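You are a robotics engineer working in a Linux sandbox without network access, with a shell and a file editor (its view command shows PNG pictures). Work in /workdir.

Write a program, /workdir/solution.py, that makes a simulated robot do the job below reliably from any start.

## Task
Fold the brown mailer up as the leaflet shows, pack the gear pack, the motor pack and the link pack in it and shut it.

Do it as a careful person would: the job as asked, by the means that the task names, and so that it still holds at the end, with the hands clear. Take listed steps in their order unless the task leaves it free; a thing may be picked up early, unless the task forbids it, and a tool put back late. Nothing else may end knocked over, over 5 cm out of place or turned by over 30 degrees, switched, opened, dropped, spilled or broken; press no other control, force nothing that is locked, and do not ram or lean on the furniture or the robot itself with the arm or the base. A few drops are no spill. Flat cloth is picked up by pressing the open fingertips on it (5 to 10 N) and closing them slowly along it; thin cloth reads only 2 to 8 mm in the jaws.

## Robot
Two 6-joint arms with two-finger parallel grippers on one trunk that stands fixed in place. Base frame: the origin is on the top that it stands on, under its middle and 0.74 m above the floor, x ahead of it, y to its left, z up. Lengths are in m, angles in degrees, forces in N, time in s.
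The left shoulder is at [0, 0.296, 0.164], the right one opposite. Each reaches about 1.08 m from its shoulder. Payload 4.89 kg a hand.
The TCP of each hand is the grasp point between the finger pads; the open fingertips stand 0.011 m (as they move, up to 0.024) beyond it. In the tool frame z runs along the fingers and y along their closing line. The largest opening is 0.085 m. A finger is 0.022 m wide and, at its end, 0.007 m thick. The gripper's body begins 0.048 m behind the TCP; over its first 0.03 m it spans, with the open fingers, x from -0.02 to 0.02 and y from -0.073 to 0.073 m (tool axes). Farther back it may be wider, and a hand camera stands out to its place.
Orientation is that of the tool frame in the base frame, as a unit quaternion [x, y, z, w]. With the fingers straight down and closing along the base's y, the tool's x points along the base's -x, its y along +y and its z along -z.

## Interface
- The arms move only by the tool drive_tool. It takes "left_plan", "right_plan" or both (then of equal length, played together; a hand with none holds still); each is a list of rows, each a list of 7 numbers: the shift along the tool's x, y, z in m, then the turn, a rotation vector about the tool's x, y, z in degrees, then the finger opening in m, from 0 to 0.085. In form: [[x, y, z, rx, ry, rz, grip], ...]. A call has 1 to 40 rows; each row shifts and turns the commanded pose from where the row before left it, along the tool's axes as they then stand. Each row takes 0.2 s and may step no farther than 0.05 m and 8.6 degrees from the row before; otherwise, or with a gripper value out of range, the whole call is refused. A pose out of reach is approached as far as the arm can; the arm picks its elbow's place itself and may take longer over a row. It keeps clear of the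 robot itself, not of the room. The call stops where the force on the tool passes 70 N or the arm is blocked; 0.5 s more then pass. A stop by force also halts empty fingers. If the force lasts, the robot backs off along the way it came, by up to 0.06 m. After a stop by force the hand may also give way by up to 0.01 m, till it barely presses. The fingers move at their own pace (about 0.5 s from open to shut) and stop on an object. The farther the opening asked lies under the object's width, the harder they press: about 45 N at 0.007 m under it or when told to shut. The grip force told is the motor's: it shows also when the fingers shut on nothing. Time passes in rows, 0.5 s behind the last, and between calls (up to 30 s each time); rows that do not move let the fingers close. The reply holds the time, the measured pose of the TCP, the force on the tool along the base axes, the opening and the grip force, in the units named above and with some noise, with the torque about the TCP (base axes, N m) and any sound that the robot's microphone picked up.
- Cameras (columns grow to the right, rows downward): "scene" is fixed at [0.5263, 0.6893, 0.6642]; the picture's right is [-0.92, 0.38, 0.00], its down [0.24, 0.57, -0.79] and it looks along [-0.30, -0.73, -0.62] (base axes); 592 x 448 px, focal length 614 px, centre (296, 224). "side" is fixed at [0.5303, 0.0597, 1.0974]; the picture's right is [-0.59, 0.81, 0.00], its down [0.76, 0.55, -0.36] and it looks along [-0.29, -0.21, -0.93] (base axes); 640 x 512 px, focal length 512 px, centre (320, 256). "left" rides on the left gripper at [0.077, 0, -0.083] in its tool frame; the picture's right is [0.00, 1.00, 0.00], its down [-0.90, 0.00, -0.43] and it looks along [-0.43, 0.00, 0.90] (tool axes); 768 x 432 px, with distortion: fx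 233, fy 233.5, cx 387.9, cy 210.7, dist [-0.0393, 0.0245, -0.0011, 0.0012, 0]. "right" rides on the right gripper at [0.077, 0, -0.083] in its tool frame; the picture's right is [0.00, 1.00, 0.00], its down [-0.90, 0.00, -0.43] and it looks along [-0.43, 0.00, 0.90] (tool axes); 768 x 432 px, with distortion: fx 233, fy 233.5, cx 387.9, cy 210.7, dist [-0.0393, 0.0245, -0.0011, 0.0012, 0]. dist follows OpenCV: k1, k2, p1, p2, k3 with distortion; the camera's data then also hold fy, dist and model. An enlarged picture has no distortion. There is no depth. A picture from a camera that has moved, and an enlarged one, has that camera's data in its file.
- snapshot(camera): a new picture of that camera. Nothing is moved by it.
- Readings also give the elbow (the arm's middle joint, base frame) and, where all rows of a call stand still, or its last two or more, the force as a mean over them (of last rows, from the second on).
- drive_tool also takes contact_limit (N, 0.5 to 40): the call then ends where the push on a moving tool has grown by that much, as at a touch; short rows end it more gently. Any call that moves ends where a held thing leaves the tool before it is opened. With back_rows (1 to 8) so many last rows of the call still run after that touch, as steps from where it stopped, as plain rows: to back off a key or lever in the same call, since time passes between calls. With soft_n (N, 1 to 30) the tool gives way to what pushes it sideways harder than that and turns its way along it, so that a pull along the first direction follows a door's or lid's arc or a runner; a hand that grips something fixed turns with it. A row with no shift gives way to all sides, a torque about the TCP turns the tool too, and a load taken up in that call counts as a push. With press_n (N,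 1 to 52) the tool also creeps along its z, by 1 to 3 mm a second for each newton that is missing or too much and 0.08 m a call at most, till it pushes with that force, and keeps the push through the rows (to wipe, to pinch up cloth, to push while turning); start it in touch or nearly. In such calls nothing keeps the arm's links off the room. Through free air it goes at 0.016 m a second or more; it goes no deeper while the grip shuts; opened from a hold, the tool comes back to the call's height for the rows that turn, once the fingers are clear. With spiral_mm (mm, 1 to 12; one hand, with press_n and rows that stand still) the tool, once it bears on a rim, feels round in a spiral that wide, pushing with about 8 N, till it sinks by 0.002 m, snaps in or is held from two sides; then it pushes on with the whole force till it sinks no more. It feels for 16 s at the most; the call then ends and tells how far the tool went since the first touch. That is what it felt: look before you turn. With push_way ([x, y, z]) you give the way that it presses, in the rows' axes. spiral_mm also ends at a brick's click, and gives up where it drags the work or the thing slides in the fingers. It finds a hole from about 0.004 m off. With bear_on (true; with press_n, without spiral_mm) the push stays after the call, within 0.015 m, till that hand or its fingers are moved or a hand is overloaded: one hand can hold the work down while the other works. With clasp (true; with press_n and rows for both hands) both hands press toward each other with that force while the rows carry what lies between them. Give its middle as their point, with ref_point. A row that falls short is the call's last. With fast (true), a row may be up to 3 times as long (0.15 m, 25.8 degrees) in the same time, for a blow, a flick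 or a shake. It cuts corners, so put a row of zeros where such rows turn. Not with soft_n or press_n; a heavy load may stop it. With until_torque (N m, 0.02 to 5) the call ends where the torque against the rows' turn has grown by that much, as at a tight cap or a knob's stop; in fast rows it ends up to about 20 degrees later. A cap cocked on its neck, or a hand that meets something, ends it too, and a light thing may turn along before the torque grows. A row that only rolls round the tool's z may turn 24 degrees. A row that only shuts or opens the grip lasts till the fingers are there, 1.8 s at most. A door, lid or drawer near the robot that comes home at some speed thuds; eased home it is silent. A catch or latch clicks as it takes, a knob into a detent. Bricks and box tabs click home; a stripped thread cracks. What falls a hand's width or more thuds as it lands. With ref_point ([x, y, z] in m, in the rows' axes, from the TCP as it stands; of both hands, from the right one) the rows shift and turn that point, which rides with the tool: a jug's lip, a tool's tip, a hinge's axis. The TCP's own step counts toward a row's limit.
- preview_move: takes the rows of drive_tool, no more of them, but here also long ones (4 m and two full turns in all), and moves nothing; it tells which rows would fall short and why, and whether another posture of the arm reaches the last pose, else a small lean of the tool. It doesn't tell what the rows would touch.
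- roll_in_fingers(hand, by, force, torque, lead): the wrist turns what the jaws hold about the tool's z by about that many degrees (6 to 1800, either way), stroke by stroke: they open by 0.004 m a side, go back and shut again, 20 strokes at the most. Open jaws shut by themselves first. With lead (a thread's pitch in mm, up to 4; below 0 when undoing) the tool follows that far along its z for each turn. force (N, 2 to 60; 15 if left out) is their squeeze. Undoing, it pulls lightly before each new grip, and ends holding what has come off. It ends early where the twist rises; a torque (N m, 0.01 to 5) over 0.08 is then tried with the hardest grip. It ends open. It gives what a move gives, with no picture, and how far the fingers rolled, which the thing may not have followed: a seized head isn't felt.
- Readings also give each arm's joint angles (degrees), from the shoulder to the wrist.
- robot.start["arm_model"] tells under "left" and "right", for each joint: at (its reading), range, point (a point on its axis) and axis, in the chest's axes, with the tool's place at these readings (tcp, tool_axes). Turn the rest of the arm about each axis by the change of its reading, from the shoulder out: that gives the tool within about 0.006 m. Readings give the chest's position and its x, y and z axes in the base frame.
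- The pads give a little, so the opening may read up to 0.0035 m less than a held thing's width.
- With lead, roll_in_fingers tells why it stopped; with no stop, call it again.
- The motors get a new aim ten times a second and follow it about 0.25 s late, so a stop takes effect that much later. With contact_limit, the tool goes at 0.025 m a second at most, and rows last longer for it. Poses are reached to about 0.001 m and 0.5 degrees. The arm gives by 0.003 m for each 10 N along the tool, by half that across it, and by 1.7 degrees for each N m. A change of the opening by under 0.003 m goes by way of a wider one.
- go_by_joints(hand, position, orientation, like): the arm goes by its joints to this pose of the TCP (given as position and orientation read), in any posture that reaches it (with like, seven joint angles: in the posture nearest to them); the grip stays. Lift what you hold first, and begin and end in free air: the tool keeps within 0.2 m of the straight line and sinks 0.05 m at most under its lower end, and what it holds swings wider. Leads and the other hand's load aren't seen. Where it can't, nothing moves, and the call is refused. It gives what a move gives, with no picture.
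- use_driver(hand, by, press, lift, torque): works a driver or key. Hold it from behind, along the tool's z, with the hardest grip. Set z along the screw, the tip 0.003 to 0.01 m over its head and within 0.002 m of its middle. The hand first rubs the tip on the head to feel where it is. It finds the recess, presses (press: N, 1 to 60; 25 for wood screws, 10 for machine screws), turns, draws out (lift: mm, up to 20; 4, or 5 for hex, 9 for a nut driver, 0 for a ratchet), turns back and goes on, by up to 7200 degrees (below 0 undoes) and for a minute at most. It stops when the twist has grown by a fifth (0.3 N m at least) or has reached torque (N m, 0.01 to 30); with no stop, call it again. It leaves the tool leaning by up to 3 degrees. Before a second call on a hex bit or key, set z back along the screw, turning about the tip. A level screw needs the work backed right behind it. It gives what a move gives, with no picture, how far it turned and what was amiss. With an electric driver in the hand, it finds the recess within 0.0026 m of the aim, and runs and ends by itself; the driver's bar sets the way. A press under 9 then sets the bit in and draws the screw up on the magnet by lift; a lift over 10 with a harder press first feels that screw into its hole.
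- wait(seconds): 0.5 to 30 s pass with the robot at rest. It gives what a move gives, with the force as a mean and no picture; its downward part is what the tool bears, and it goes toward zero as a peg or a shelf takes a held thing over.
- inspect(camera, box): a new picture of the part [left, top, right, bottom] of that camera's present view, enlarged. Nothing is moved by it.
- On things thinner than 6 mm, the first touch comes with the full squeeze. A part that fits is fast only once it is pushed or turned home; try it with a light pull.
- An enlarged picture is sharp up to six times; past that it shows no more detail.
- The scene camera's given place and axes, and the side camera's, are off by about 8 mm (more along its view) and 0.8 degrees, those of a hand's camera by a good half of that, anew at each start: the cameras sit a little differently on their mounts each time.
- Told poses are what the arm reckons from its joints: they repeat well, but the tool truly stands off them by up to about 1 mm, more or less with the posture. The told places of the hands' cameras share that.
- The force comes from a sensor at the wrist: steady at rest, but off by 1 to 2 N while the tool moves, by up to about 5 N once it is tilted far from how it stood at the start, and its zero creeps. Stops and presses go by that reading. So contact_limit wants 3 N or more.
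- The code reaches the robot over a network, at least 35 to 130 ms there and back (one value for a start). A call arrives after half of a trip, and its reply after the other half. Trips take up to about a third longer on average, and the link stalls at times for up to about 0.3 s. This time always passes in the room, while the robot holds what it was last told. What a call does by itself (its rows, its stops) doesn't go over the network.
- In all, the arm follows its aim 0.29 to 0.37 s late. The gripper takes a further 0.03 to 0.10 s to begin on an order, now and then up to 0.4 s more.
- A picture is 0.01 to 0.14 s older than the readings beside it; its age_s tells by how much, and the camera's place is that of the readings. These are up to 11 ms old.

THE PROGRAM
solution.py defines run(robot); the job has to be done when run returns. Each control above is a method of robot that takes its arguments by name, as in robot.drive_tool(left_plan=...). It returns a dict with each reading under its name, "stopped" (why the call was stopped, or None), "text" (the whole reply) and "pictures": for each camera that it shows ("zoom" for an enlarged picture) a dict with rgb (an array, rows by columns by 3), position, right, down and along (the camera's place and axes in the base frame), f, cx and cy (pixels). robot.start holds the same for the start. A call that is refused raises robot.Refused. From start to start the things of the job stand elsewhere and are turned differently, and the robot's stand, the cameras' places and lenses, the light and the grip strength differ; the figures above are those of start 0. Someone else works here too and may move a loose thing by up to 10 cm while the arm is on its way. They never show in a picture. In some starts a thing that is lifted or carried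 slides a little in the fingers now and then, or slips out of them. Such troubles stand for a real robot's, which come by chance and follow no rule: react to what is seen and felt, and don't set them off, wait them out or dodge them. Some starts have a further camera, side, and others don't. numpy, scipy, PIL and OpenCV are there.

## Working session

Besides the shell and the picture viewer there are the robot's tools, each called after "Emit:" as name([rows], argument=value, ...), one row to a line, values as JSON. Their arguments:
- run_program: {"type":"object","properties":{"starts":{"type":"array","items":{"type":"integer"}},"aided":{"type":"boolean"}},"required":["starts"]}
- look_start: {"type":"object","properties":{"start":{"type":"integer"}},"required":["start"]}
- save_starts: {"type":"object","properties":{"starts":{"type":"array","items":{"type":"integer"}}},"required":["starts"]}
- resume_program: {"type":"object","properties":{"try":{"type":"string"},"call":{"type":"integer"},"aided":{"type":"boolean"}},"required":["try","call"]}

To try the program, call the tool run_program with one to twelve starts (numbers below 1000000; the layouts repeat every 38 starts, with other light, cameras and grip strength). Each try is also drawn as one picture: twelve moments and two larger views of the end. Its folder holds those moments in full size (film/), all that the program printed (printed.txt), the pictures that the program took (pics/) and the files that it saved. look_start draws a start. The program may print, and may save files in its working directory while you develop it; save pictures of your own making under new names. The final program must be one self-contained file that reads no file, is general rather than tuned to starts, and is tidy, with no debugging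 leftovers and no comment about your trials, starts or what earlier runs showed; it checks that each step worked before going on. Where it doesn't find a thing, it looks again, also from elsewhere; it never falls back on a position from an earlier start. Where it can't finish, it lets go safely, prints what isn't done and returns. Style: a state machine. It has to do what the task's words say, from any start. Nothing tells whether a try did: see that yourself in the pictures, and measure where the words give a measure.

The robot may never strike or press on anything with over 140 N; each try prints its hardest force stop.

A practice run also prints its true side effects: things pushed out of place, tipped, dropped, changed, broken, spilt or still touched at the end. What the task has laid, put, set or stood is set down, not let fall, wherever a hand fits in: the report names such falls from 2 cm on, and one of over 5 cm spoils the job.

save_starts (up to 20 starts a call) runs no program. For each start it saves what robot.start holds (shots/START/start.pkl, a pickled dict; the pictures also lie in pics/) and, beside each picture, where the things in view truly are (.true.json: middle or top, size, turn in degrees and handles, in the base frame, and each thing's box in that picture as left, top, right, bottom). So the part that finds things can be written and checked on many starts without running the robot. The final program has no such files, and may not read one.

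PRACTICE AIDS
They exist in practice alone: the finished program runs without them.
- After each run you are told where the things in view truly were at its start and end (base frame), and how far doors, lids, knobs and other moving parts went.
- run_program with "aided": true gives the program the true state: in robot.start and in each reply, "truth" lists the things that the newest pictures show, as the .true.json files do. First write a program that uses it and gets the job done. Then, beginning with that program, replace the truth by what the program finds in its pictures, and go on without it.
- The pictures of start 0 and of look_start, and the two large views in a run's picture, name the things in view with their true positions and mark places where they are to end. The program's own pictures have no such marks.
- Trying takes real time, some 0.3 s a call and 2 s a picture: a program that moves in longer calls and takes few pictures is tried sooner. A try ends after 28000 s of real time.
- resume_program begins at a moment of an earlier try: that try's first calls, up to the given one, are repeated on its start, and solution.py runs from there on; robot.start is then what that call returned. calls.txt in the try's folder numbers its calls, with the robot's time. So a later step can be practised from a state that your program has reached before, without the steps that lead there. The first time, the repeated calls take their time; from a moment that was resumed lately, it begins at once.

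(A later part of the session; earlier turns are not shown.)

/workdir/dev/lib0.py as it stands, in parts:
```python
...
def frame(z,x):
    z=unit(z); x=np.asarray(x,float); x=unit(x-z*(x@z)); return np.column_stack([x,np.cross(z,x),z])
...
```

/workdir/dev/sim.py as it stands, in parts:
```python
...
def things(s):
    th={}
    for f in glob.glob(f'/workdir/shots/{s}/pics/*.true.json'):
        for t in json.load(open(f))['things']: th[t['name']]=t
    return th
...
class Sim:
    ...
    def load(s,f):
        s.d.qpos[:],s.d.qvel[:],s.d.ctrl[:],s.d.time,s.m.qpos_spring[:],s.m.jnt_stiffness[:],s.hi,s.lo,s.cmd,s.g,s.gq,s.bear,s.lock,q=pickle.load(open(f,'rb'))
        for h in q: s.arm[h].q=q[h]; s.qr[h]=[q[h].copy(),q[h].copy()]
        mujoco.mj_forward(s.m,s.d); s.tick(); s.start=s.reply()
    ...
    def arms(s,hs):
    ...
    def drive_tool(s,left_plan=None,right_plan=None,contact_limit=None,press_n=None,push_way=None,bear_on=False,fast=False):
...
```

View /workdir/start0/pics/000_side.png

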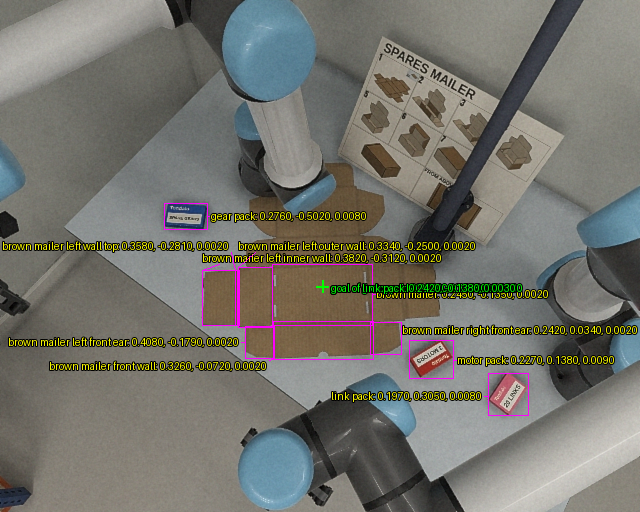

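```bash
cd /workdir && ls pics runs runs/*/pics | head -100; python3 -c "
import sys; sys.path.insert(0,'dev')
from sim import things
for s in range(38):
    t=things(s); print(s,*[(n[:5],t[n]['centre'][:2],t[n]['yaw']) for n in ('brown mailer','gear pack','motor pack','link pack') if n in t])
t=things(0)
for n in t: print(t[n])
"
```

```text
pics:

runs:
003_start16
004_start6
005_start6
006_start6
007_start6
008_start6
009_start6
010_start6
011_start6

runs/003_start16/pics:
000_left.json
000_left.png
000_right.json
000_right.png
000_scene.json
000_scene.png
000_side.json
000_side.png
001_zoom.json
001_zoom.png
002_zoom.json
002_zoom.png
003_zoom.json
003_zoom.png
004_zoom.json
004_zoom.png
005_zoom.json
005_zoom.png
006_zoom.json
006_zoom.png

runs/004_start6/pics:
000_left.json
000_left.png
000_right.json
000_right.png
000_scene.json
000_scene.png
000_side.json
000_side.png
002_left.json
002_left.png
003_right.json
003_right.png
006_left.json
006_left.png
007_right.json
007_right.png

runs/005_start6/pics:
017_scene.json
017_scene.png

runs/006_start6/pics:
000_left.json
000_left.png
000_right.json
000_right.png
000_scene.json
000_scene.png
000_side.json
000_side.png
002_right.json
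002_right.png
034_left.json
034_left.png

runs/010_start6/pics:
049_left.json
049_left.png
050_right.json
050_right.png
0 ('brown', [0.245, -0.135], 128.0) ('gear ', [0.276, -0.502], 122.0) ('motor', [0.227, 0.138], -25.0) ('link ', [0.197, 0.305], 176.0)
1 ('brown', [0.306, -0.048], 79.0) ('gear ', [0.344, -0.431], -16.0) ('motor', [0.181, 0.238], 149.0) ('link ', [0.2, 0.352], 171.0)
2 ('brown', [0.269, -0.121], 62.0) ('gear ', [0.325, -0.42], 124.0) ('motor', [0.302, 0.248], -108.0) ('link ', [0.061, 0.281], 122.0)
3 ('brown', [0.23, -0.068], 83.0) ('gear ', [0.27, -0.52], 146.0) ('motor', [0.301, 0.298], 148.0) ('link ', [0.035, 0.201], -28.0)
4 ('brown', [0.347, -0.074], 79.0) ('gear ', [0.334, -0.423], 169.0) ('motor', [0.355, 0.314], -117.0) ('link ', [0.085, 0.157], -122.0)
5 ('brown', [0.356, 0.002], 101.0) ('gear ', [0.184, -0.287], 158.0) ('motor', [0.075, 0.21], 171.0) ('link ', [0.207, 0.367], -127.0)
6 ('brown', [0.34, -0.075], 85.0) ('gear ', [0.234, -0.441], -88.0) ('motor', [0.138, 0.247], -72.0) ('link ', [0.317, 0.303], 161.0)
7 ('brown', [0.306, 0.119], 74.0) ('gear ', [0.054, -0.158], -97.0) ('motor', [0.338, 0.456], -112.0) ('link ', [0.239, 0.377], 121.0)
8 ('brown', [0.3, -0.008], 98.0) ('gear ', [0.182, -0.288], -31.0) ('motor', [0.338, 0.365], -65.0) ('link ', [0.193, 0.296], 171.0)
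9 ('brown', [0.301, -0.032], 122.0) ('gear ', [0.302, -0.471], 171.0) ('motor', [0.195, 0.327], 160.0) ('link ', [0.381, 0.259], -19.0)
10 ('brown', [0.306, -0.012], 106.0) ('gear ', [0.273, -0.391], 79.0) ('motor', [0.407, 0.303], -172.0) ('link ', [0.095, 0.156], -160.0)
11 ('brown', [0.274, -0.119], 101.0) ('gear ', [0.326, -0.445], -100.0) ('motor', [0.366, 0.257], 160.0) ('link ', [0.164, 0.245], -108.0)
12 ('brown', [0.272, 0.007], 92.0) ('gear ', [0.137, -0.243], -147.0) ('motor', [0.397, 0.288], -121.0) ('link ', [0.144, 0.25], 166.0)
13 ('brown', [0.275, -0.032], 109.0) ('gear ', [0.305, -0.382], 16.0) ('motor', [0.335, 0.234], -129.0) ('link ', [0.249, 0.383], 22.0)
14 ('brown', [0.279, -0.125], 98.0) ('gear ', [0.328, -0.473], 110.0) ('motor', [0.368, 0.306], 29.0) ('link ', [0.105, 0.211], -30.0)
15 ('brown', [0.279, 0.087], 116.0) ('gear ', [0.1, -0.259], -110.0) ('motor', [0.297, 0.376], 67.0) ('link ', [0.286, 0.534], -144.0)
16 ('brown', [0.14, 0.007], -86.0) ('gear ', [0.207, 0.366], -22.0) ('motor', [0.241, -0.38], 120.0) ('link ', [0.31, -0.278], 72.0)
17 ('brown', [0.267, -0.07], 104.0) ('gear ', [0.196, -0.377], 84.0) ('motor', [0.082, 0.261], -170.0) ('link ', [0.299, 0.257], -12.0)
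18 ('brown', [0.287, -0.113], 110.0) ('gear ', [0.329, -0.514], 113.0) ('motor', [0.326, 0.221], -99.0) ('link ', [0.133, 0.29], 80.0)
19 ('brown', [0.294, 0.0], 101.0) ('gear ', [0.261, -0.406], 73.0) ('motor', [0.108, 0.204], 45.0) ('link ', [0.272, 0.443], 160.0)
20 ('brown', [0.273, -0.086], 77.0) ('gear ', [0.299, -0.476], -171.0) ('motor', [0.185, 0.3], -160.0) ('link ', [0.353, 0.281], 175.0)
21 ('brown', [0.262, -0.062], 63.0) ('gear ', [0.272, -0.416], 109.0) ('motor', [0.267, 0.245], 112.0) ('link ', [0.225, 0.354], 3.0)
22 ('brown', [0.266, 0.051], 103.0) ('gear ', [0.278, -0.314], 86.0) ('motor', [0.339, 0.41], 13.0) ('link ', [0.19, 0.406], -94.0)
23 ('brown', [0.318, -0.01], 109.0) ('gear ', [0.264, -0.379], -116.0) ('motor', [0.406, 0.272], 96.0) ('link ', [0.228, 0.337], 18.0)
24 ('brown', [0.301, -0.043], 84.0) ('gear ', [0.341, -0.376], -134.0) ('motor', [0.361, 0.336], 80.0) ('link ', [0.056, 0.197], 122.0)
25 ('brown', [0.343, -0.021], 108.0) ('gear ', [0.205, -0.382], -91.0) ('motor', [0.341, 0.294], 34.0) ('link ', [0.084, 0.172], 151.0)
26 ('brown', [0.299, 0.046], 81.0) ('gear ', [0.272, -0.313], -145.0) ('motor', [0.241, 0.388], 155.0) ('link ', [0.021, 0.273], 134.0)
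27 ('brown', [0.251, -0.093], 69.0) ('gear ', [0.249, -0.419], -17.0) ('motor', [0.028, 0.227], -170.0) ('link ', [0.3, 0.387], 139.0)
28 ('brown', [0.317, -0.052], 95.0) ('gear ', [0.238, -0.429], 64.0) ('motor', [0.075, 0.229], -67.0) ('link ', [0.277, 0.267], 107.0)
29 ('brown', [0.262, 0.0], 113.0) ('gear ', [0.088, -0.297], 78.0) ('motor', [0.314, 0.307], 9.0) ('link ', [0.215, 0.377], 108.0)
30 ('brown', [0.266, -0.066], 121.0) ('gear ', [0.263, -0.538], -10.0) ('motor', [0.35, 0.184], -96.0) ('link ', [0.317, 0.287], -90.0)
31 ('brown', [0.282, -0.094], 74.0) ('gear ', [0.3, -0.537], 131.0) ('motor', [0.202, 0.169], 170.0) ('link ', [0.186, 0.315], 67.0)
32 ('brown', [0.31, 0.023], 84.0) ('gear ', [0.245, -0.377], -107.0) ('motor', [0.26, 0.385], -122.0) ('link ', [0.156, 0.295], 139.0)
33 ('brown', [0.188, -0.002], 123.0) ('gear ', [0.217, -0.434], 168.0) ('motor', [0.252, 0.32], -167.0) ('link ', [0.028, 0.286], 157.0)
34 ('brown', [0.26, -0.001], 99.0) ('gear ', [0.228, -0.367], 108.0) ('motor', [0.28, 0.397], -139.0) ('link ', [0.035, 0.277], -103.0)
35 ('brown', [0.307, -0.095], 83.0) ('gear ', [0.283, -0.442], 39.0) ('motor', [0.191, 0.168], 121.0) ('link ', [0.11, 0.293], 146.0)
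36 ('brown', [0.246, -0.018], 71.0) ('gear ', [0.31, -0.463], -106.0) ('motor', [0.27, 0.331], 170.0) ('link ', [0.16, 0.327], 170.0)
37 ('brown', [0.269, -0.055], 112.0) ('gear ', [0.346, -0.368], -153.0) ('motor', [0.378, 0.231], -83.0) ('link ', [0.223, 0.289], 119.0)
{'name': 'brown mailer', 'centre': [0.245, -0.135, 0.002], 'size': [0.216, 0.133, 0.003], 'yaw': 128.0, 'tilt': 0, 'foot_top_z': [0.0, 0.003], 'box': [141, -88, 246, -10]}
{'name': 'gear pack', 'centre': [0.276, -0.502, 0.008], 'size': [0.09, 0.055, 0.016], 'yaw': 122.0, 'tilt': 0, 'foot_top_z': [0.0, 0.016]}
{'name': 'brown mailer inside', 'top': [0.242, -0.138, 0.003], 'size': [0.172, 0.106], 'yaw': 128.0}
{'name': 'motor pack', 'centre': [0.227, 0.138, 0.009], 'size': [0.08, 0.044, 0.017], 'yaw': -25.0, 'tilt': 0, 'foot_top_z': [0.0, 0.017]}
{'name': 'link pack', 'centre': [0.197, 0.305, 0.008], 'size': [0.07, 0.048, 0.016], 'yaw': 176.0, 'tilt': 0, 'foot_top_z': [0.0, 0.016]}
{'name': 'brown mailer front wall', 'centre': [0.326, -0.072, 0.002], 'moves': 'turns', 'axis': [0.61, -0.79, 0.0], 'pivot': [0.297, -0.094, 0.002], 'now': 0.0, 'shut_open': [90.0, 0.0], 'box': [200, -80, 360, 49]}
{'name': 'brown mailer left front ear', 'centre': [0.408, -0.179, 0.002], 'handles': [[0.42, -0.201, 0.002]], 'moves': 'turns', 'axis': [-0.79, -0.61, 0.0], 'pivot': [0.391, -0.154, 0.002], 'now': -0.0, 'shut_open': [90.0, 0.0], 'box': [178, -13, 257, 71]}
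{'name': 'brown mailer right front ear', 'centre': [0.242, 0.034, 0.002], 'handles': [[0.224, 0.051, 0.002]], 'moves': 'turns', 'axis': [0.79, 0.61, 0.0], 'pivot': [0.262, 0.011, 0.002], 'now': -0.0, 'shut_open': [90.0, 0.0]}
{'name': 'brown mailer left inner wall', 'centre': [0.382, -0.312, 0.002], 'handles': [[0.4, -0.334, 0.002]], 'moves': 'turns', 'axis': [-0.79, -0.61, 0.0], 'pivot': [0.36, -0.284, 0.002], 'now': 0.0, 'shut_open': [90.0, 0.0], 'box': [-53, -135, 168, 78]}
{'name': 'brown mailer left outer wall', 'centre': [0.334, -0.25, 0.002], 'moves': 'turns', 'axis': [-0.79, -0.61, 0.0], 'pivot': [0.311, -0.221, 0.002], 'now': 0.0, 'shut_open': [90.0, 0.0], 'box': [19, -115, 207, 40]}
{'name': 'brown mailer left wall top', 'centre': [0.358, -0.281, 0.002], 'moves': 'turns', 'axis': [-0.79, -0.61, 0.0], 'pivot': [0.356, -0.278, 0.002], 'now': 0.0, 'shut_open': [90.0, 0.0], 'box': [5, -118, 169, 39]}
```

```bash
cd /workdir && python3 -c "
from PIL import Image
import glob
fs=sorted(glob.glob('runs/003_start16/pics/*zoom.png'))
for f in fs: print(f,Image.open(f).size)
"; ls runs/003_start16 runs/011_start6 runs/011_start6/film
```

```text
runs/003_start16/pics/001_zoom.png (592, 448)
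runs/003_start16/pics/002_zoom.png (592, 448)
runs/003_start16/pics/003_zoom.png (592, 448)
runs/003_start16/pics/004_zoom.png (592, 448)
runs/003_start16/pics/005_zoom.png (592, 448)
runs/003_start16/pics/006_zoom.png (592, 448)
runs/003_start16:
calls.txt
film
film.png
pics
printed.txt
solution.py
z0.png
z1.png
z2.png
z3.png
z4.png
z5.png

runs/011_start6:
calls.txt
film
film.png
printed.txt
solution.py

runs/011_start6/film:
00_27s.png
01_39s.png
02_46s.png
03_61s.png
04_70s.png
05_85s.png
06_92s.png
07_105s.png
08_113s.png
09_131s.png
10_140s.png
11_151s.png
```

View /workdir/runs/003_start16/pics/001_zoom.png

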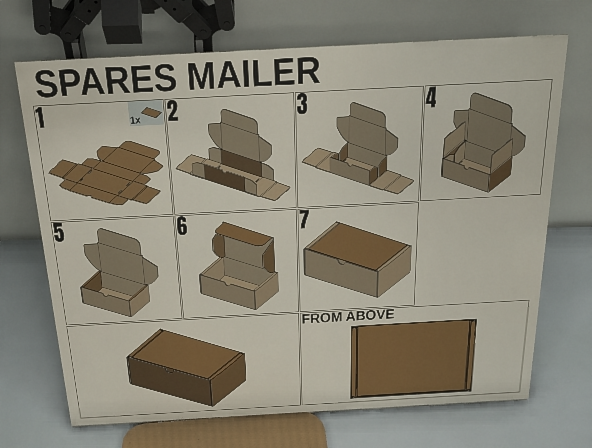

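```bash
cd /workdir && for r in 006 010; do echo "=== $r"; sed -n '/^def run/,$p' runs/${r}_start6/solution.py; sed 's/ *$//' runs/${r}_start6/printed.txt | cut -c1-200 | grep -v '^$' | grep -v '^    ' | head -50; done; head -5 runs/010_start6/calls.txt | cut -c1-300; python3 -c "
import pickle
s=pickle.load(open('shots/0/start.pkl','rb'))
print(s.keys()); print(s['arm_model']['left']); print(s['pictures']['left'].keys())"
```

```text
=== 006
def run(robot):
    b=Bot(robot); b.box(); W=b.W
    D=frame(-Z,Y)
    b.go(left=W([0.30,0,0.2],D,0.085),right=W([-0.03,0,0.25],D,0.0))
    b.snap('right')
    b.go(left=W([0.32,0,0.04],D,0.085),right=W([-0.03,0,0.04],D,0.0)); b.show('low')
    for g in (0.085,0.07,0.05,0.03,0.015,0.0):
        b.go(left=W([0.32,0,0.028],D,g),hold=3)
        r=b.go(left=W([0.32,0,0.005]),v=0.005,contact_limit=3); b.show('touch',['left']); b.cmd['left']=b.pose('left')
        b.go(left=W([0.32,0,0.028],D,g))
    b.go(right=W([-0.03,0,0.0235]),v=0.02,hold=3); b.show('press',['right'])
    b.go(left=W([0.28,0,0.0245],D,0.0),hold=3); b.show('ready',['left'])
    b.go(left=W([0.255,0,0.0245],D,0.0),v=0.004,contact_limit=3); b.show('edge')
    b.go(left=(None,),hold=3); b.show('edge')
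    b.snap('left')
[low] t=5.5 l:[319.9749   0.4895  39.7   ] e[-0.   0.5 -0.3] F[ 0.  -0.4 -0.5] w85.2 r:[-30.2382   0.2656  40.6   ] e[-0.2  0.3  0.6] F[ 0.2 -0.4  0.1] w0.0
STOP stopped in row 20 (left hand): the force on the tool changed by as much as was asked; the commanded pose now lies on the row's line, as far along as the tool got
[touch] t=11.6 l:[319.828   -0.1256  10.7   ] e[0. 0. 0.] F[-0.3 -0.   0.5] w85.2
STOP stopped in row 15 (left hand): the force on the tool changed by as much as was asked; the commanded pose now lies on the row's line, as far along as the tool got
[touch] t=17.9 l:[319.9102   0.0823  16.    ] e[0. 0. 0.] F[0.4 0.2 0.4] w70.3
STOP stopped in row 10 (left hand): the force on the tool changed by as much as was asked; the commanded pose now lies on the row's line, as far along as the tool got
[touch] t=23.4 l:[319.7197  -0.0347  20.6   ] e[0. 0. 0.] F[ 0.4 -0.2  0.3] w50.4
STOP stopped in row 8 (left hand): the force on the tool changed by as much as was asked; the commanded pose now lies on the row's line, as far along as the tool got
[touch] t=28.3 l:[319.9189  -0.0173  23.4   ] e[0. 0. 0.] F[0.3 0.  0.3] w30.5
STOP stopped in row 6 (left hand): the force on the tool changed by as much as was asked; the commanded pose now lies on the row's line, as far along as the tool got
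[touch] t=33.0 l:[319.828   -0.1256  24.2   ] e[0. 0. 0.] F[0.2 0.  0.1] w15.1
STOP stopped in row 7 (left hand): the force on the tool changed by as much as was asked; the commanded pose now lies on the row's line, as far along as the tool got
[touch] t=37.7 l:[320.2999   0.2168  23.9   ] e[0. 0. 0.] F[ 0.2  0.3 -0.2] w0.0
[press] t=41.1 r:[-30.0303   0.1834  26.6   ] e[-0.   0.2  3.1] F[-1.8  1.9  8.5] w0.0
[ready] t=42.9 l:[280.2729  -0.0729  24.8   ] e[ 0.3 -0.1  0.3] F[ 0.1  0.3 -0.2] w0.0
STOP stopped in row 22 (left hand): the force on the tool changed by as much as was asked; the commanded pose now lies on the row's line, as far along as the tool got
[edge] t=47.9 l:[264.4197  -0.1549  26.3   ] e[0. 0. 0.] F[-1.  -0.4  2. ] w0.0 r:[-30.0303   0.1834  26.7   ] e[-0.   0.2  3.2] F[-0.2 -0.2  1.2] w0.0
[edge] t=49.4 l:[264.6015   0.0618  26.    ] e[ 0.2  0.2 -0.3] F[-1.4 -1.5  3.6] w0.0 r:[-29.9306   0.1921  26.7   ] e[0.1 0.2 3.2] F[ 0.1 -0.3  0.9] w0.0
=== 010
def run(robot):
    t0=time.time()
    b=Bot(robot); b.box(); W=b.W
    D=frame(-Z,Y)
    T=rot(X,60)@D
    H=rot(X,-15)@D
    b.go(left=[tip(b,[0.03,-0.16,0.005],T,0.0),tip(b,[0.03,-0.128,0.008],T,0.0),tip(b,[0.03,-0.122,0.02],T,0.0)],v=0.04)
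    b.go(right=(b.pose('right')[0]+0.03*Z,)); b.box()
    b.go(right=tip(b,[0,0.04,0.01],H,0.085,[0.011,0,0]))
    r=b.go(right=(None,),hold=6,press_n=25,bear_on=True,push_way=list(H.T@-Z)); b.box(); b.show('hold')
    for A in (90,125,145,160,175):
        arc=[]
        for a in np.linspace(35,A,max(2,int((A-35)/10))):
            c,s=np.cos(np.radians(a)),np.sin(np.radians(a))
            n=np.array([0,-s,-c])
            arc.append(tip(b,np.array([0.03,-0.0665-0.055*c,0.0015+0.055*s])+n*(0.0015+0.011*abs(n@T[:,0])),T,0.0))
        r=b.go(left=arc,v=0.05,hold=2); print(A,ang(b,'front wall'),b.B.T@b.force('left'),b.B.T@b.force('right'),b.T['brown mailer']['tilt'],b.T['brown mailer']['centre'],b.last['left_ft_torque'])
        f=np.linalg.norm(b.force('left'))
        b.go(left=(arc[::-1] if not r['stopped'] else arc[-4::-1]),v=0.12); print('  rel',ang(b,'front wall'),b.B.T@b.force('left'))
        if r['stopped'] or f>30: break
    b.box()
    S=frame(-Z,X)
    b.go(left=[tip(b,[0.1,-0.16,0.1],T,0.0),tip(b,[0.285,0,0.1],S,0.0)],w=40)
    b.go(right=(b.pose('right')[0]+0.02*Z,))
    H=rot(Y,-20)@frame(-Z,-X)
    b.go(left=tip(b,[0.285,0,0.01],S,0.0),right=tip(b,[0.07,0.01,0.01],H,0.06,[0.011,0,0]))
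    r=b.go(right=(None,),hold=6,press_n=25,bear_on=True,push_way=list(H.T@-Z)); b.box(); b.show('hold')
    b.go(left=tip(b,[0.28,0,0.0003],S,0.0),v=0.03)
    b.go(left=tip(b,[0.26,0,0.0003],S,0.0),v=0.006,contact_limit=4); b.show('edge')
    p=b.L('left')
    b.go(left=[tip(b,[p[0]-0.001,0,0.0003],S,0.0),tip(b,[p[0]-0.0015,0,0.01],S,0.0),tip(b,[p[0]-0.003,0,0.02],S,0.0)],v=0.02); b.show('lift')
    b.snap('left'); b.snap('right')
    print(time.time()-t0);quiet()
[hold] t=36.3 l:[  30.5279 -146.9987   31.    ] e[ 0.2 -0.3 -0.9] F[-0.6  0.2 -2. ] w0.0 r:[ 0.3515 31.5507 15.3   ] e[0. 0. 0.] F[-4.1  2.5 25.2] w85.7
90 {'front wall': 88.2} [-0.0723 -2.6163 -1.4   ] [-4.0296  2.4582 23.8   ] 0 [0.337, -0.074, 0.002] [0.06, -0.15, -0.18]
  rel {'front wall': 43.8} [-1.0136  0.1121  0.2   ]
125 {'front wall': 121.6} [-0.6949 -4.6784  0.5   ] [-3.4231  2.4108 23.7   ] 0 [0.337, -0.074, 0.002] [0.05, -0.17, -0.14]
  rel {'front wall': 62.4} [-0.9402  0.4197  0.2   ]
145 {'front wall': 138.2} [-2.4868 -7.1439  5.6   ] [-3.1978  2.1294 23.3   ] 0 [0.337, -0.074, 0.002] [0.01, -0.13, -0.11]
  rel {'front wall': 71.9} [-1.3473  0.4844  0.    ]
160 {'front wall': 147.2} [ -2.2117 -11.4363  16.5   ] [-3.1069  2.2377 23.4   ] 0 [0.337, -0.074, 0.002] [0.0, -0.04, -0.05]
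  rel {'front wall': 79.4} [-1.1132  0.1034  0.4   ]
175 {'front wall': 161.1} [ -0.6875 -10.4999  23.6   ] [-2.3485  1.6014 24.3   ] 0 [0.337, -0.074, 0.002] [0.07, -0.02, -0.16]
  rel {'front wall': 87.0} [-1.0485  0.5106  0.2   ]
[hold] t=85.2 l:[262.9959  -1.0222  35.    ] e[-0.1 -1.4  1.1] F[-0.1 -0.2 -0.2] w0.0 r:[52.0083 20.7277 23.    ] e[0. 0. 0.] F[-7.2  2.4 26. ] w62.4
STOP stopped in row 12 (left hand): the force on the tool changed by as much as was asked; the commanded pose now lies on the row's line, as far along as the tool got
[edge] t=89.7 l:[269.9091  -1.2811  25.8   ] e[0. 0. 0.] F[ 0.6 -0.3 -0.8] w0.0 r:[52.1082 20.7312 23.    ] e[0.1 0.  0. ] F[-6.9  2.8 25.9] w62.4
[lift] t=91.9 l:[267.8859  -0.6513  43.5   ] e[ 1.  -0.7 -0.4] F[ 4.5 -1.6 -0.1] w0.0 r:[52.1082 20.7312 23.    ] e[0.1 0.  0. ] F[-7.   2.7 25.9] w62.4
162.85465335845947
1 3.2 s drive_tool
2 3.3 s snapshot
3 5.5 s drive_tool
4 6.8 s drive_tool
5 10.1 s drive_tool
dict_keys(['stopped', 'text', 't', 'left_position', 'left_orientation', 'left_ft_force', 'left_ft_torque', 'left_width', 'left_grip_force', 'left_joint angles', 'left_elbow', 'right_position', 'right_orientation', 'right_ft_force', 'right_ft_torque', 'right_width', 'right_grip_force', 'right_joint angles', 'right_elbow', 'chest position', 'chest axes', 'pictures', 'arm_model'])
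{'at': [26.0, 18.75, 0.0, 81.42, 100.15, 89.96, 26.0], 'range': [[-170.0, 170.0], [-95.0, 112.0], [0.0, 0.0], [2.0, 164.0], [-66.0, 273.0], [-170.0, 170.0], [-175.0, 175.0]], 'point': [[0.06, 0.42, 0.0], [-0.0005, 0.296, 0.0], [-0.0005, 0.296, 0.0], [0.1797, 0.3538, 0.4025], [0.5265, 0.1847, 0.3333], [0.4708, 0.0705, 0.3333], [0.5606, 0.0266, 0.2332]], 'axis': [[0.0, 0.0, -1.0], [0.4384, 0.8988, 0.0], [0.0, 0.0, 0.0], [0.4384, 0.8988, 0.0], [-0.4384, -0.8988, 0.0], [0.8988, -0.4384, -0.0003], [0.0006, 0.0005, 1.0]], 'slides': [False, False, False, False, False, False, False], 'tcp': [0.5605, 0.0265, 0.0912], 'tool_axes': [[-1.0, 0.0001, 0.0006], [0.0001, 1.0, -0.0005], [-0.0006, -0.0005, -1.0]]}
dict_keys(['position', 'right', 'down', 'along', 'f', 'cx', 'cy', 'fy', 'dist', 'model', 'age_s', 'rgb'])
```

```bash
cd /workdir && python3 -c "
from PIL import Image
import glob
fs=sorted(glob.glob('runs/011_start6/film/*.png'))
print(Image.open(fs[0]).size, Image.open('runs/011_start6/film.png').size)
"; cat runs/011_start6/printed.txt | cut -c1-250 | head -40
```

```text
(640, 400) (1280, 1000)
STOP stopped in row 1 (right hand): the held thing left the tool; the commanded pose is now the measured one
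[hold] t=102.4 l:[ 120.3873 -126.4756   35.2   ] e[ 0.4 -0.5 -0.7] F[-0.2 -0.  -0.7] w0.0 r:[-89.626    7.7768  17.9   ] e[0. 0. 0.] F[-1.6  0.3 18.8] w71.5 
     [0.352, -0.053, 0.002] 88.0 0 {'right front ear': -36.8, 'left outer wall': 0.1, 'left wall top': 0.0, 'left front ear': -36.8, 'left back ear': 0.0, 'front wall': 86.5, 'right outer wall': 0.1, 'back wall': 0.0, 'left inner wall': -0.0, 'right 
0 {'front wall': 92.1, 'right front ear': 1.0} [-0.1685 -0.9064 -1.2   ]
  rel {'front wall': 87.1, 'right front ear': -14.1}
45 {'front wall': 94.6, 'right front ear': 37.6} [13.3154 -5.9389  3.    ]
  rel {'front wall': 87.2, 'right front ear': 4.8}
90 {'front wall': 92.7, 'right front ear': 47.5} [19.2105 -2.8313 12.4   ]
  rel {'front wall': 87.3, 'right front ear': 10.9}
130 {'front wall': 101.8, 'right front ear': 10.9} [17.9402  2.0273 17.7   ]
  rel {'front wall': 87.3, 'right front ear': 10.7}
160 {'front wall': 100.3, 'right front ear': 11.8} [8.8828 3.5121 7.5   ]
  rel {'front wall': 87.3, 'right front ear': 10.9}
178 {'front wall': 93.8, 'right front ear': 12.3} [5.5918 3.1971 6.7   ]
  rel {'front wall': 87.3, 'right front ear': 10.9}
[press] t=146.6 l:[ 250.3922 -101.4232  223.8   ] e[ 0.4 -1.4 -0.1] F[ 0.1 -0.2 -0.3] w0.0 r:[-0.3598 50.4182 13.    ] e[0. 0. 0.] F[-2.2 -3.8  9.4] w85.9 
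     [0.332, -0.135, 0.002] 109.0 0 {'right outer wall': -0.0, 'right front ear': 10.6, 'right wall top': 0.5, 'right back ear': 0.0, 'front wall': 86.3, 'back wall': 0.0, 'right inner wall': 0.2, 'right lid wing': 0.1, 'lid': -0.0, 'left outer wall'
[drag] t=148.8 l:[ 250.3922 -101.4232  223.8   ] e[ 0.4 -1.4 -0.1] F[ 0.1 -0.3 -0.6] w0.0 r:[39.7704 53.1203 13.    ] e[0. 0. 0.] F[-3.7  1.6  9.8] w85.9 
     [0.35, -0.105, 0.002] 117.0 0 {'right outer wall': -0.0, 'right front ear': 10.6, 'right wall top': 0.5, 'right back ear': 0.0, 'right inner wall': 0.2, 'front wall': 86.0, 'back wall': 0.0, 'right lid wing': 0.1, 'lid': -0.0, 'left outer wall':
[drag into mast] t=151.2 l:[ 250.3922 -101.4232  223.8   ] e[ 0.4 -1.4 -0.1] F[-0.3 -0.4 -0.6] w0.0 r:[ 36.9679 133.3714  13.5   ] e[0. 0. 0.] F[-0.  -2.3  4.2] w85.2 
     [0.297, -0.105, 0.002] 116.0 0 {'right outer wall': -0.0, 'right wall top': 0.4, 'right back ear': 0.0, 'right front ear': 10.5, 'right inner wall': 0.2, 'back wall': 0.0, 'front wall': 85.8, 'right lid wing': 0.1, 'lid': -0.0, 'left back ear': 
124.2164933681488
                                                                                                                                                                                                                                                          
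```

View /workdir/runs/011_start6/film.png

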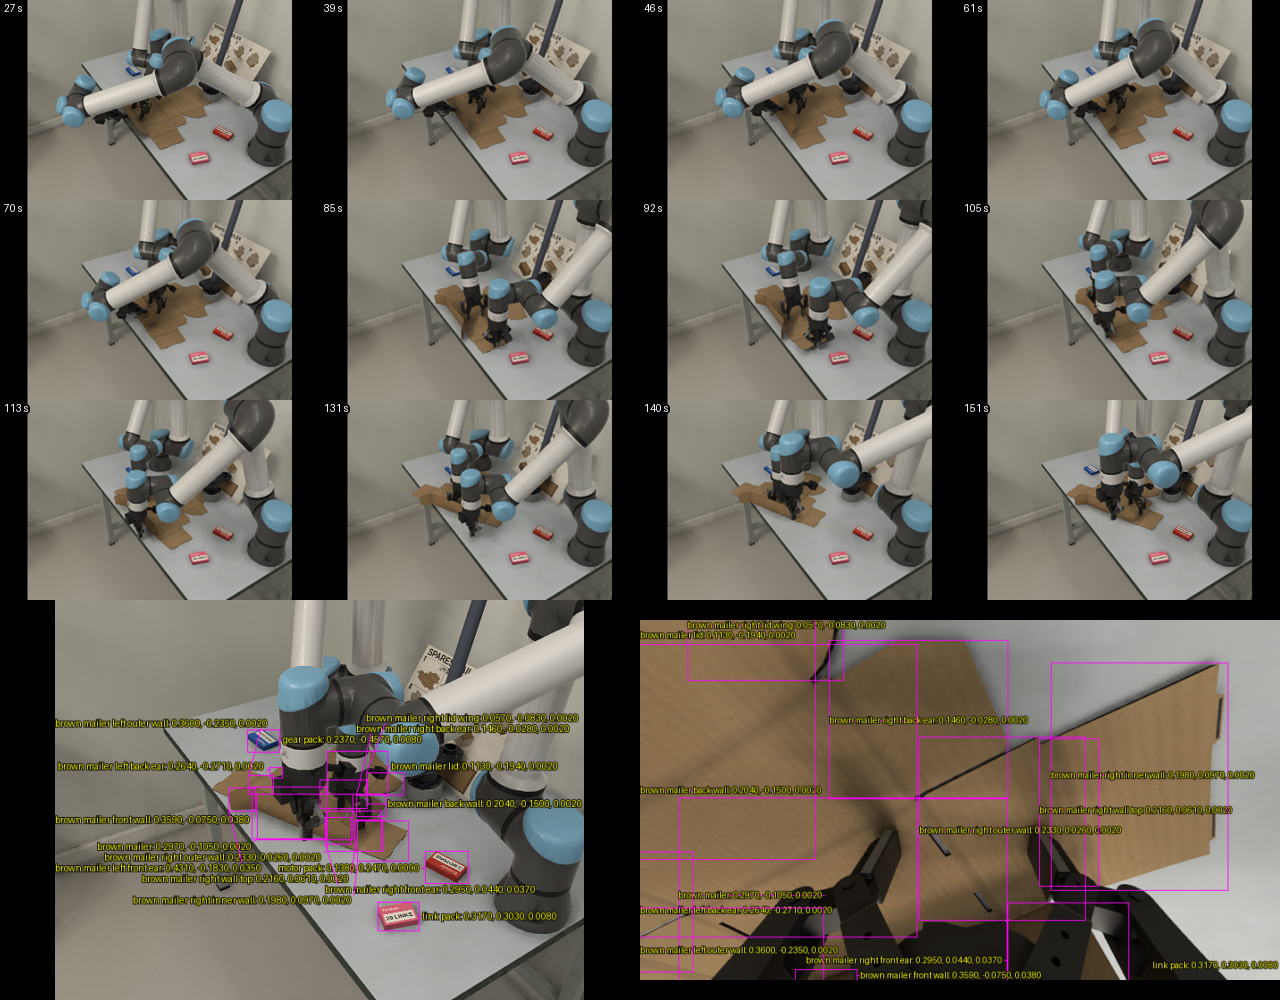

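```bash
mkdir -p /workdir/dev/parts && cd /workdir/dev/parts && cat > a_head.py <<'EOF'
"""Fold a roll-end mailer, put three packs in it and shut it.

The job is a state machine (class Job). One hand holds the card down while the other
bends each crease so far past square that it springs back to where it belongs.

Lengths are in mm and angles in degrees, except in the calls to the robot. The mailer's
frame has its origin under the middle of its floor, x along the hinge of the lid, y toward
the lid and z up. A `side` is the sign of x in that frame and an `end` the sign of y.
"""
import re
from collections import namedtuple
from itertools import combinations, product

import cv2
import numpy as np
from scipy.ndimage import map_coordinates
from scipy.spatial.transform import Rotation

HANDS = ('left', 'right')
X, Y, Z = np.eye(3)

Pose = namedtuple('Pose', 'p R grip')


class Trouble(Exception):
    """A step did not go as it should."""


# ---------------------------------------------------------------- geometry

def sin(angle):
    return np.sin(np.radians(angle))


def cos(angle):
    return np.cos(np.radians(angle))


def bearing(x, y):
    return np.degrees(np.arctan2(y, x))


def wrap(angle, period=360):
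    return (angle + period / 2) % period - period / 2


def vec(*parts):
    return np.array(parts, float)


def unit(v):
    return np.asarray(v, float) / np.linalg.norm(v)


def rot(axis, angle):
    return Rotation.from_rotvec(unit(axis) * angle, degrees=True).as_matrix()


def turn_between(R0, R1):
    """The rotation vector from R0 to R1, in the axes of R0."""
    return Rotation.from_matrix(R0.T @ R1).as_rotvec(degrees=True)


def blend(a, b, share):
    part = Rotation.from_rotvec(turn_between(a.R, b.R) * share, degrees=True).as_matrix()
    return Pose(a.p + (b.p - a.p) * share, a.R @ part, a.grip + (b.grip - a.grip) * share)


def shifted(pose, by):
    return pose._replace(p=pose.p + by)


def other(hand):
    return HANDS[hand == 'left']


def finger_reach(grip):
    """How far the fingertips stand beyond the TCP at this opening."""
    return np.interp(grip, (0, 15, 30, 50, 70, 85), (23.9, 24.2, 23.4, 20.6, 16.0, 10.7))


class Frame:
    """A place and heading on the table, in which poses of the fingertips are given."""

    def __init__(self, x, y, yaw):
        self.origin, self.yaw, self.R = vec(x, y, 0), yaw, rot(Z, yaw)

    def to_base(self, points):
        return np.asarray(points, float) @ self.R.T + self.origin

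    def to_local(self, points):
        return (points - self.origin) @ self.R

    def pose(self, tip, camera, grip=0, lean=(0, 0), edge=None, jaw=None):
        """The pose that puts the fingertips at `tip`.

        The wrist leans from upright toward `lean` by that vector's length, and the hand's
        camera stands out toward `camera`. The point meant is the middle between the tips,
        or their rim toward `edge`, or the inside of the one finger that lies toward `jaw`.
        """
        tilt = np.hypot(*lean)
        along = -(rot((-lean[1], lean[0], 0), tilt) @ Z if tilt else Z)
        across = unit(np.cross(along, camera))
        R = self.R @ np.column_stack([np.cross(across, along), across, along])
        return Pose(self.to_base(tip) - R @ self._on_tip(R, grip, edge, jaw), R, grip)

    def tip(self, pose, edge=None, jaw=None):
        """Where the fingertips of a pose are, in this frame."""
        return self.to_local(pose.p + pose.R @ self._on_tip(pose.R, pose.grip, edge, jaw))

    def _on_tip(self, R, grip, edge, jaw):
        point = Z * finger_reach(grip)
        if edge is not None:
            point += np.clip(4 * R.T @ self.R @ unit(edge), -1, 1) * (11, 7, 0)
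        if jaw is not None:
            point[1] = np.sign(R[:, 1] @ self.R @ jaw) * grip / 2
        return point


EOF
cat > b_rig.py <<'EOF'
# ---------------------------------------------------------------- arms

def segment_gap(a, b):
    """The clearance between two capsules, each given as (end, end, radius)."""
    u, v, w = a[1] - a[0], b[1] - b[0], a[0] - b[0]
    uu, uv, vv, uw, vw = u @ u, u @ v, v @ v, u @ w, v @ w
    s = min(max((uv * vw - vv * uw) / (uu * vv - uv * uv + 1e-6), 0), 1)
    t = min(max((uv * s + vw) / vv, 0), 1)
    s = min(max((uv * t - uw) / uu, 0), 1)
    return np.linalg.norm(w + s * u - t * v) - a[2] - b[2]


class Arm:
    """The kinematics of one arm, from the model that the robot gives."""

    JOINTS = [0, 1, 3, 4, 5, 6]
    MAST = ((vec(0, 0, 0), vec(0, 0, 800), 25), (vec(-50, 0, 85), vec(50, 0, 85), 30),
            (vec(0, 0, 0), vec(0, 0, 20), 50))

    def __init__(self, model, chest):
        self.at = np.array(model['at'])[self.JOINTS]
        self.limits = np.array(model['range'])[self.JOINTS]
        self.points = (np.array(model['point'])[self.JOINTS] + chest) * 1000
        self.axes = np.array([unit(model['axis'][j]) for j in self.JOINTS])
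        self.tcp = (np.array(model['tcp']) + chest) * 1000
        self.tool = Rotation.from_matrix(np.array(model['tool_axes']).T).as_matrix()

    def forward(self, joints):
        """The tool's place and axes, and a point on and the axis of each joint."""
        R, t, points, axes = np.eye(3), np.zeros(3), [], []
        turns = Rotation.from_rotvec(self.axes * (joints - self.at)[:, None], degrees=True)
        for point, axis, turn in zip(self.points, self.axes, turns.as_matrix()):
            points.append(R @ point + t)
            axes.append(R @ axis)
            t, R = t + R @ (point - turn @ point), R @ turn
        return R @ self.tcp + t, R @ self.tool, np.array(points), np.array(axes)

    def inverse(self, pose, joints=None):
        """The joints for a pose, with the elbow up and the wrist over the hand; or None."""
        if joints is None:
            away = pose.p - 230 * pose.R[:, 2] - self.points[0]
            heading = wrap(self.at[0] - bearing(*away[:2]) + bearing(*(self.tcp - self.points[0])[:2]))
            joints = vec(heading, 0, 120, 120, 90, heading)
            twist = self.forward(joints)[1].T @ pose.R
            roll = bearing(twist[0, 0] + twist[1, 1], twist[1, 0] - twist[0, 1])
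            joints[5] += roll * np.sign(self.axes[5] @ self.tool[:, 2])
        for _ in range(30):
            p, R, points, axes = self.forward(joints)
            miss = np.r_[(pose.p - p) / 1000, Rotation.from_matrix(pose.R @ R.T).as_rotvec()]
            if np.abs(miss).max() < 3e-4:
                return np.r_[joints[:5], wrap(joints[5])]
            J = np.vstack([np.cross(axes, p - points).T / 1000, axes.T])
            step = np.degrees(J.T @ np.linalg.solve(J @ J.T + 1e-5 * np.eye(6), miss))
            joints = joints + step * min(1, 20 / np.abs(step).max())
        return None

    def links(self, joints):
        """Capsules round the foot, shoulder, upper arm, elbow, forearm, wrist and hand."""
        p, R, at, _ = self.forward(joints)
        out, along = unit(at[1] - at[0]), R[:, 2]
        elbow = at[2] + out * ((at[1] - at[2]) @ out)
        wrist = at[5] + along * ((at[4] - at[5]) @ along)
        return [(at[0] * (1, 1, 0), at[0], 70), (at[0], at[1] + 15 * out, 60), (at[1], elbow, 50),
                (elbow + 15 * out, at[2], 60), (at[2], at[3], 42),
                (at[3] - 25 * unit(at[4] - at[3]), at[4], 42),
                (at[4] - 25 * unit(wrist - at[4]), wrist, 42),
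                (wrist - 25 * along, p - 110 * along, 42),
                (p + R @ (80, 0, -96), p + R @ (40, 0, -120), 20),
                (p + R @ (0, -40, -60), p + R @ (0, 40, -60), 20)]

    def room(self, joints):
        """How far a posture is from trouble: the least clearance, in mm or degrees."""
        if joints is None:
            return -100.0
        links = self.links(joints)
        gaps = [segment_gap(a, b) for a, b in product(links[4:], self.MAST)]
        gaps += [segment_gap(a, b) for a, b in product(links[5:], links[:3])]
        gaps += [segment_gap(a, links[4]) for a in links[7:]]
        gaps += [min(a[2], b[2]) - radius for a, b, radius in links[4:7]]
        return min(*gaps, 20 + 2 * np.min(np.c_[joints - self.limits[:, 0], self.limits[:, 1] - joints]))


class Rig:
    """Both arms: turns lists of poses into rows and keeps the newest readings."""

    ROW_TIME = 0.2

    def __init__(self, robot):
        self.robot, self.reading = robot, robot.start
        chest = np.array(robot.start['chest position'])
        self.arms = {hand: Arm(robot.start['arm_model'][hand], chest) for hand in HANDS}
        self.aim = {hand: self.pose(hand) for hand in HANDS}
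        self.loaded = set()
        self.clicks = 0

    def pose(self, hand):
        return Pose(np.array(self.reading[hand + '_position']) * 1000,
                    Rotation.from_quat(self.reading[hand + '_orientation']).as_matrix(),
                    float(np.clip(self.reading[hand + '_width'] * 1000, 0, 85)))

    def force(self, hand):
        return np.array(self.reading[hand + '_ft_force'])

    def joints(self, hand):
        return np.array(self.reading[hand + '_joint angles'])[Arm.JOINTS]

    def move(self, hand, *poses, **options):
        """Take one hand through the poses; see `drive`."""
        return self.drive({hand: poses}, **options)

    def drive(self, ways, speed=100, turn=40, flow=False, rest=0, **options):
        """Take the hands through their poses; True where a contact limit ended the move.

        With `flow` the poses are samples of one curve, else each is a corner.
        """
        steps = {hand: self._steps(self.aim[hand], poses, speed, turn, flow, options.get('fast'))
                 for hand, poses in ways.items()}
        count = max(map(len, steps.values())) + rest
        steps = {hand: way + way[-1:] * (count - len(way)) for hand, way in steps.items()}
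        done = restarts = 0
        while done < count:
            stop = self._send({hand: way[done:done + 40] for hand, way in steps.items()}, options)
            if not stop:
                done += 40
            elif 'as much as was asked' in stop:
                return True
            elif 'left the tool' in stop and not self.loaded & set(ways) and restarts < 4:
                row = re.search(r'row (\d+)', stop)
                ahead = done + (int(row.group(1)) - 1 if row else 0)
                joins = {hand: self._steps(self.aim[hand], [way[ahead]], speed, turn, False, False)
                         for hand, way in steps.items()}
                longest = max(map(len, joins.values()))
                steps = {hand: way + way[-1:] * (longest - len(way)) + steps[hand][ahead + 1:]
                         for hand, way in joins.items()}
                done, count, restarts = 0, count - ahead - 1 + longest, restarts + 1
            else:
                raise Trouble(stop)
        for hand in ways:
            if np.linalg.norm(self.pose(hand).p - self.aim[hand].p) > 5 + 0.45 * np.linalg.norm(self.force(hand)):
                self.take_stock(hand)
                raise Trouble(f'the {hand} hand fell short of its aim')
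        return False

    def take_stock(self, hand):
        """Reckon the next move from where the hand is, not from where it was sent."""
        self.aim[hand] = self.pose(hand)._replace(grip=self.aim[hand].grip)

    def travel(self, goals, over):
        """Go through free air: up to the height `over`, across, and down to the goals."""
        ways = {}
        for hand, goal in goals.items():
            arm, start = self.arms[hand], self.aim[hand]
            first, last = self.joints(hand), arm.inverse(goal)
            if last is None:
                raise Trouble(f'a pose is out of the {hand} arm\'s reach')
            a, b = (vec(*pose.p[:2], max(pose.p[2], over)) for pose in (start, goal))
            count = int(max(np.linalg.norm(b - a) / 70, np.abs(last - first).max() / 15,
                            np.linalg.norm(turn_between(start.R, goal.R)) / 15)) + 1
            ways[hand] = [start._replace(p=a)]
            ways[hand] += [Pose(a + (b - a) * share, arm.forward(first + (last - first) * share)[1], goal.grip)
                           for share in np.arange(1, count) / count]
            ways[hand] += [goal._replace(p=b), goal]
        self.drive(ways, speed=360, turn=110, fast=True)

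    def press(self, hand, force, way=-Z):
        """Push with this force and keep pushing while the other hand works."""
        self.move(hand, self.aim[hand], rest=4, press_n=force, bear_on=True,
                  push_way=[float(part) for part in self.aim[hand].R.T @ way])

    def _steps(self, start, poses, speed, turn, flow, pause):
        """One pose for each row of a move."""
        corners = [start, *poses]
        rows = [max(np.linalg.norm(b.p - a.p) / speed, np.linalg.norm(turn_between(a.R, b.R)) / turn,
                    abs(b.grip - a.grip) / 500, 1e-6) / self.ROW_TIME for a, b in zip(corners, corners[1:])]
        steps = []
        if flow:
            marks = np.r_[0, np.cumsum(rows)]
            for mark in np.linspace(0, marks[-1], int(np.ceil(marks[-1])) + 1)[1:]:
                k = min(np.searchsorted(marks, mark) - 1, len(rows) - 1)
                steps.append(blend(corners[k], corners[k + 1], (mark - marks[k]) / rows[k]))
        else:
            heading = np.zeros(3)
            for a, b, length in zip(corners, corners[1:], rows):
                if length < 1e-3:
                    continue
                count, way = int(np.ceil(length)), b.p - a.p
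                if pause and heading @ way < 0.8 * np.linalg.norm(heading) * np.linalg.norm(way):
                    steps.append(a)
                steps += [blend(a, b, k / count) for k in range(1, count + 1)]
                heading = way
        grip, final = start.grip, poses[-1].grip
        for k, step in enumerate(steps):
            # The gripper opens wider on its way whenever it is told a change of under 3 mm.
            wanted = final if abs(step.grip - final) < 3.2 else step.grip
            grip = wanted if abs(wanted - grip) >= 3.2 else grip
            steps[k] = step._replace(grip=grip)
        return steps or [start]

    def _send(self, steps, options):
        plans, aims = {}, dict(self.aim)
        for hand, way in steps.items():
            plans[hand + '_plan'] = [
                [float(x) for x in (*a.R.T @ (b.p - a.p) / 1000, *turn_between(a.R, b.R), b.grip / 1000)]
                for a, b in zip([self.aim[hand], *way], way)]
            aims[hand] = way[-1]
        try:
            self.reading = self.robot.drive_tool(**plans, **options)
        except self.robot.Refused as refusal:
            raise Trouble(f'a move was refused: {refusal}') from refusal
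        self.aim = aims
        self.clicks += 'click' in self.reading['text']
        if self.reading['stopped'] or 'press_n' in options:
            for hand in steps:
                self.take_stock(hand)
        return self.reading['stopped']


EOF
cd /workdir; grep -n "e\[" runs/00[789]_start6/printed.txt | cut -c1-230 | head -40
```

```text
runs/007_start6/printed.txt:1:[bear] t=11.8 l:[  78.7071 -188.2566   64.6   ] e[-1.3  0.1 -0.8] F[-0.7  0.4  0.2] w0.0 r:[-79.7472  49.8392  26.6   ] e[0. 0. 0.] F[-1.9  1.5  9.7] w0.0 
runs/007_start6/printed.txt:22:[end] t=113.1 l:[  79.6163 -179.1427   28.8   ] e[-0.4 -0.8  1.4] F[-0.4 -0.   0.2] w0.0 r:[-79.2579  49.9824  26.6   ] e[0.5 0.1 0. ] F[-0.5  0.6  9.8] w0.0 
runs/008_start6/printed.txt:1:[bear] t=12.3 l:[  28.753  -189.8163   61.5   ] e[-1.2  0.9 -0.4] F[-1.   0.2  0. ] w0.0 r:[  0.1725 -55.8977  16.5   ] e[0. 0. 0.] F[-2.8  1.8 15.9] w85.7 
runs/008_start6/printed.txt:17:[end] t=80.0 l:[  29.3396 -185.047    23.2   ] e[-0.7  1.2 -1.2] F[-1.1  0.5 -0.4] w0.0 r:[  0.4751 -54.767   16.2   ] e[ 0.3  1.1 -0.3] F[-1.3  4.9 16.1] w86.4 
runs/009_start6/printed.txt:4:[end] t=37.6 l:[  30.2392 -133.372    46.4   ] e[ 0.2 -0.9 -0.5] F[-0.8  0.4 -0.2] w0.0 r:[ 0.9219 34.2105 14.9   ] e[ 0.5  2.  -0.2] F[-2.5  4.5 25.2] w85.9 
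```

```bash
cd /workdir && wc -l dev/parts/* && tail -5 dev/parts/b_rig.py
```

```text
  119 dev/parts/a_head.py
  217 dev/parts/b_rig.py
  336 total
            for hand in steps:
                self.take_stock(hand)
        return self.reading['stopped']
```

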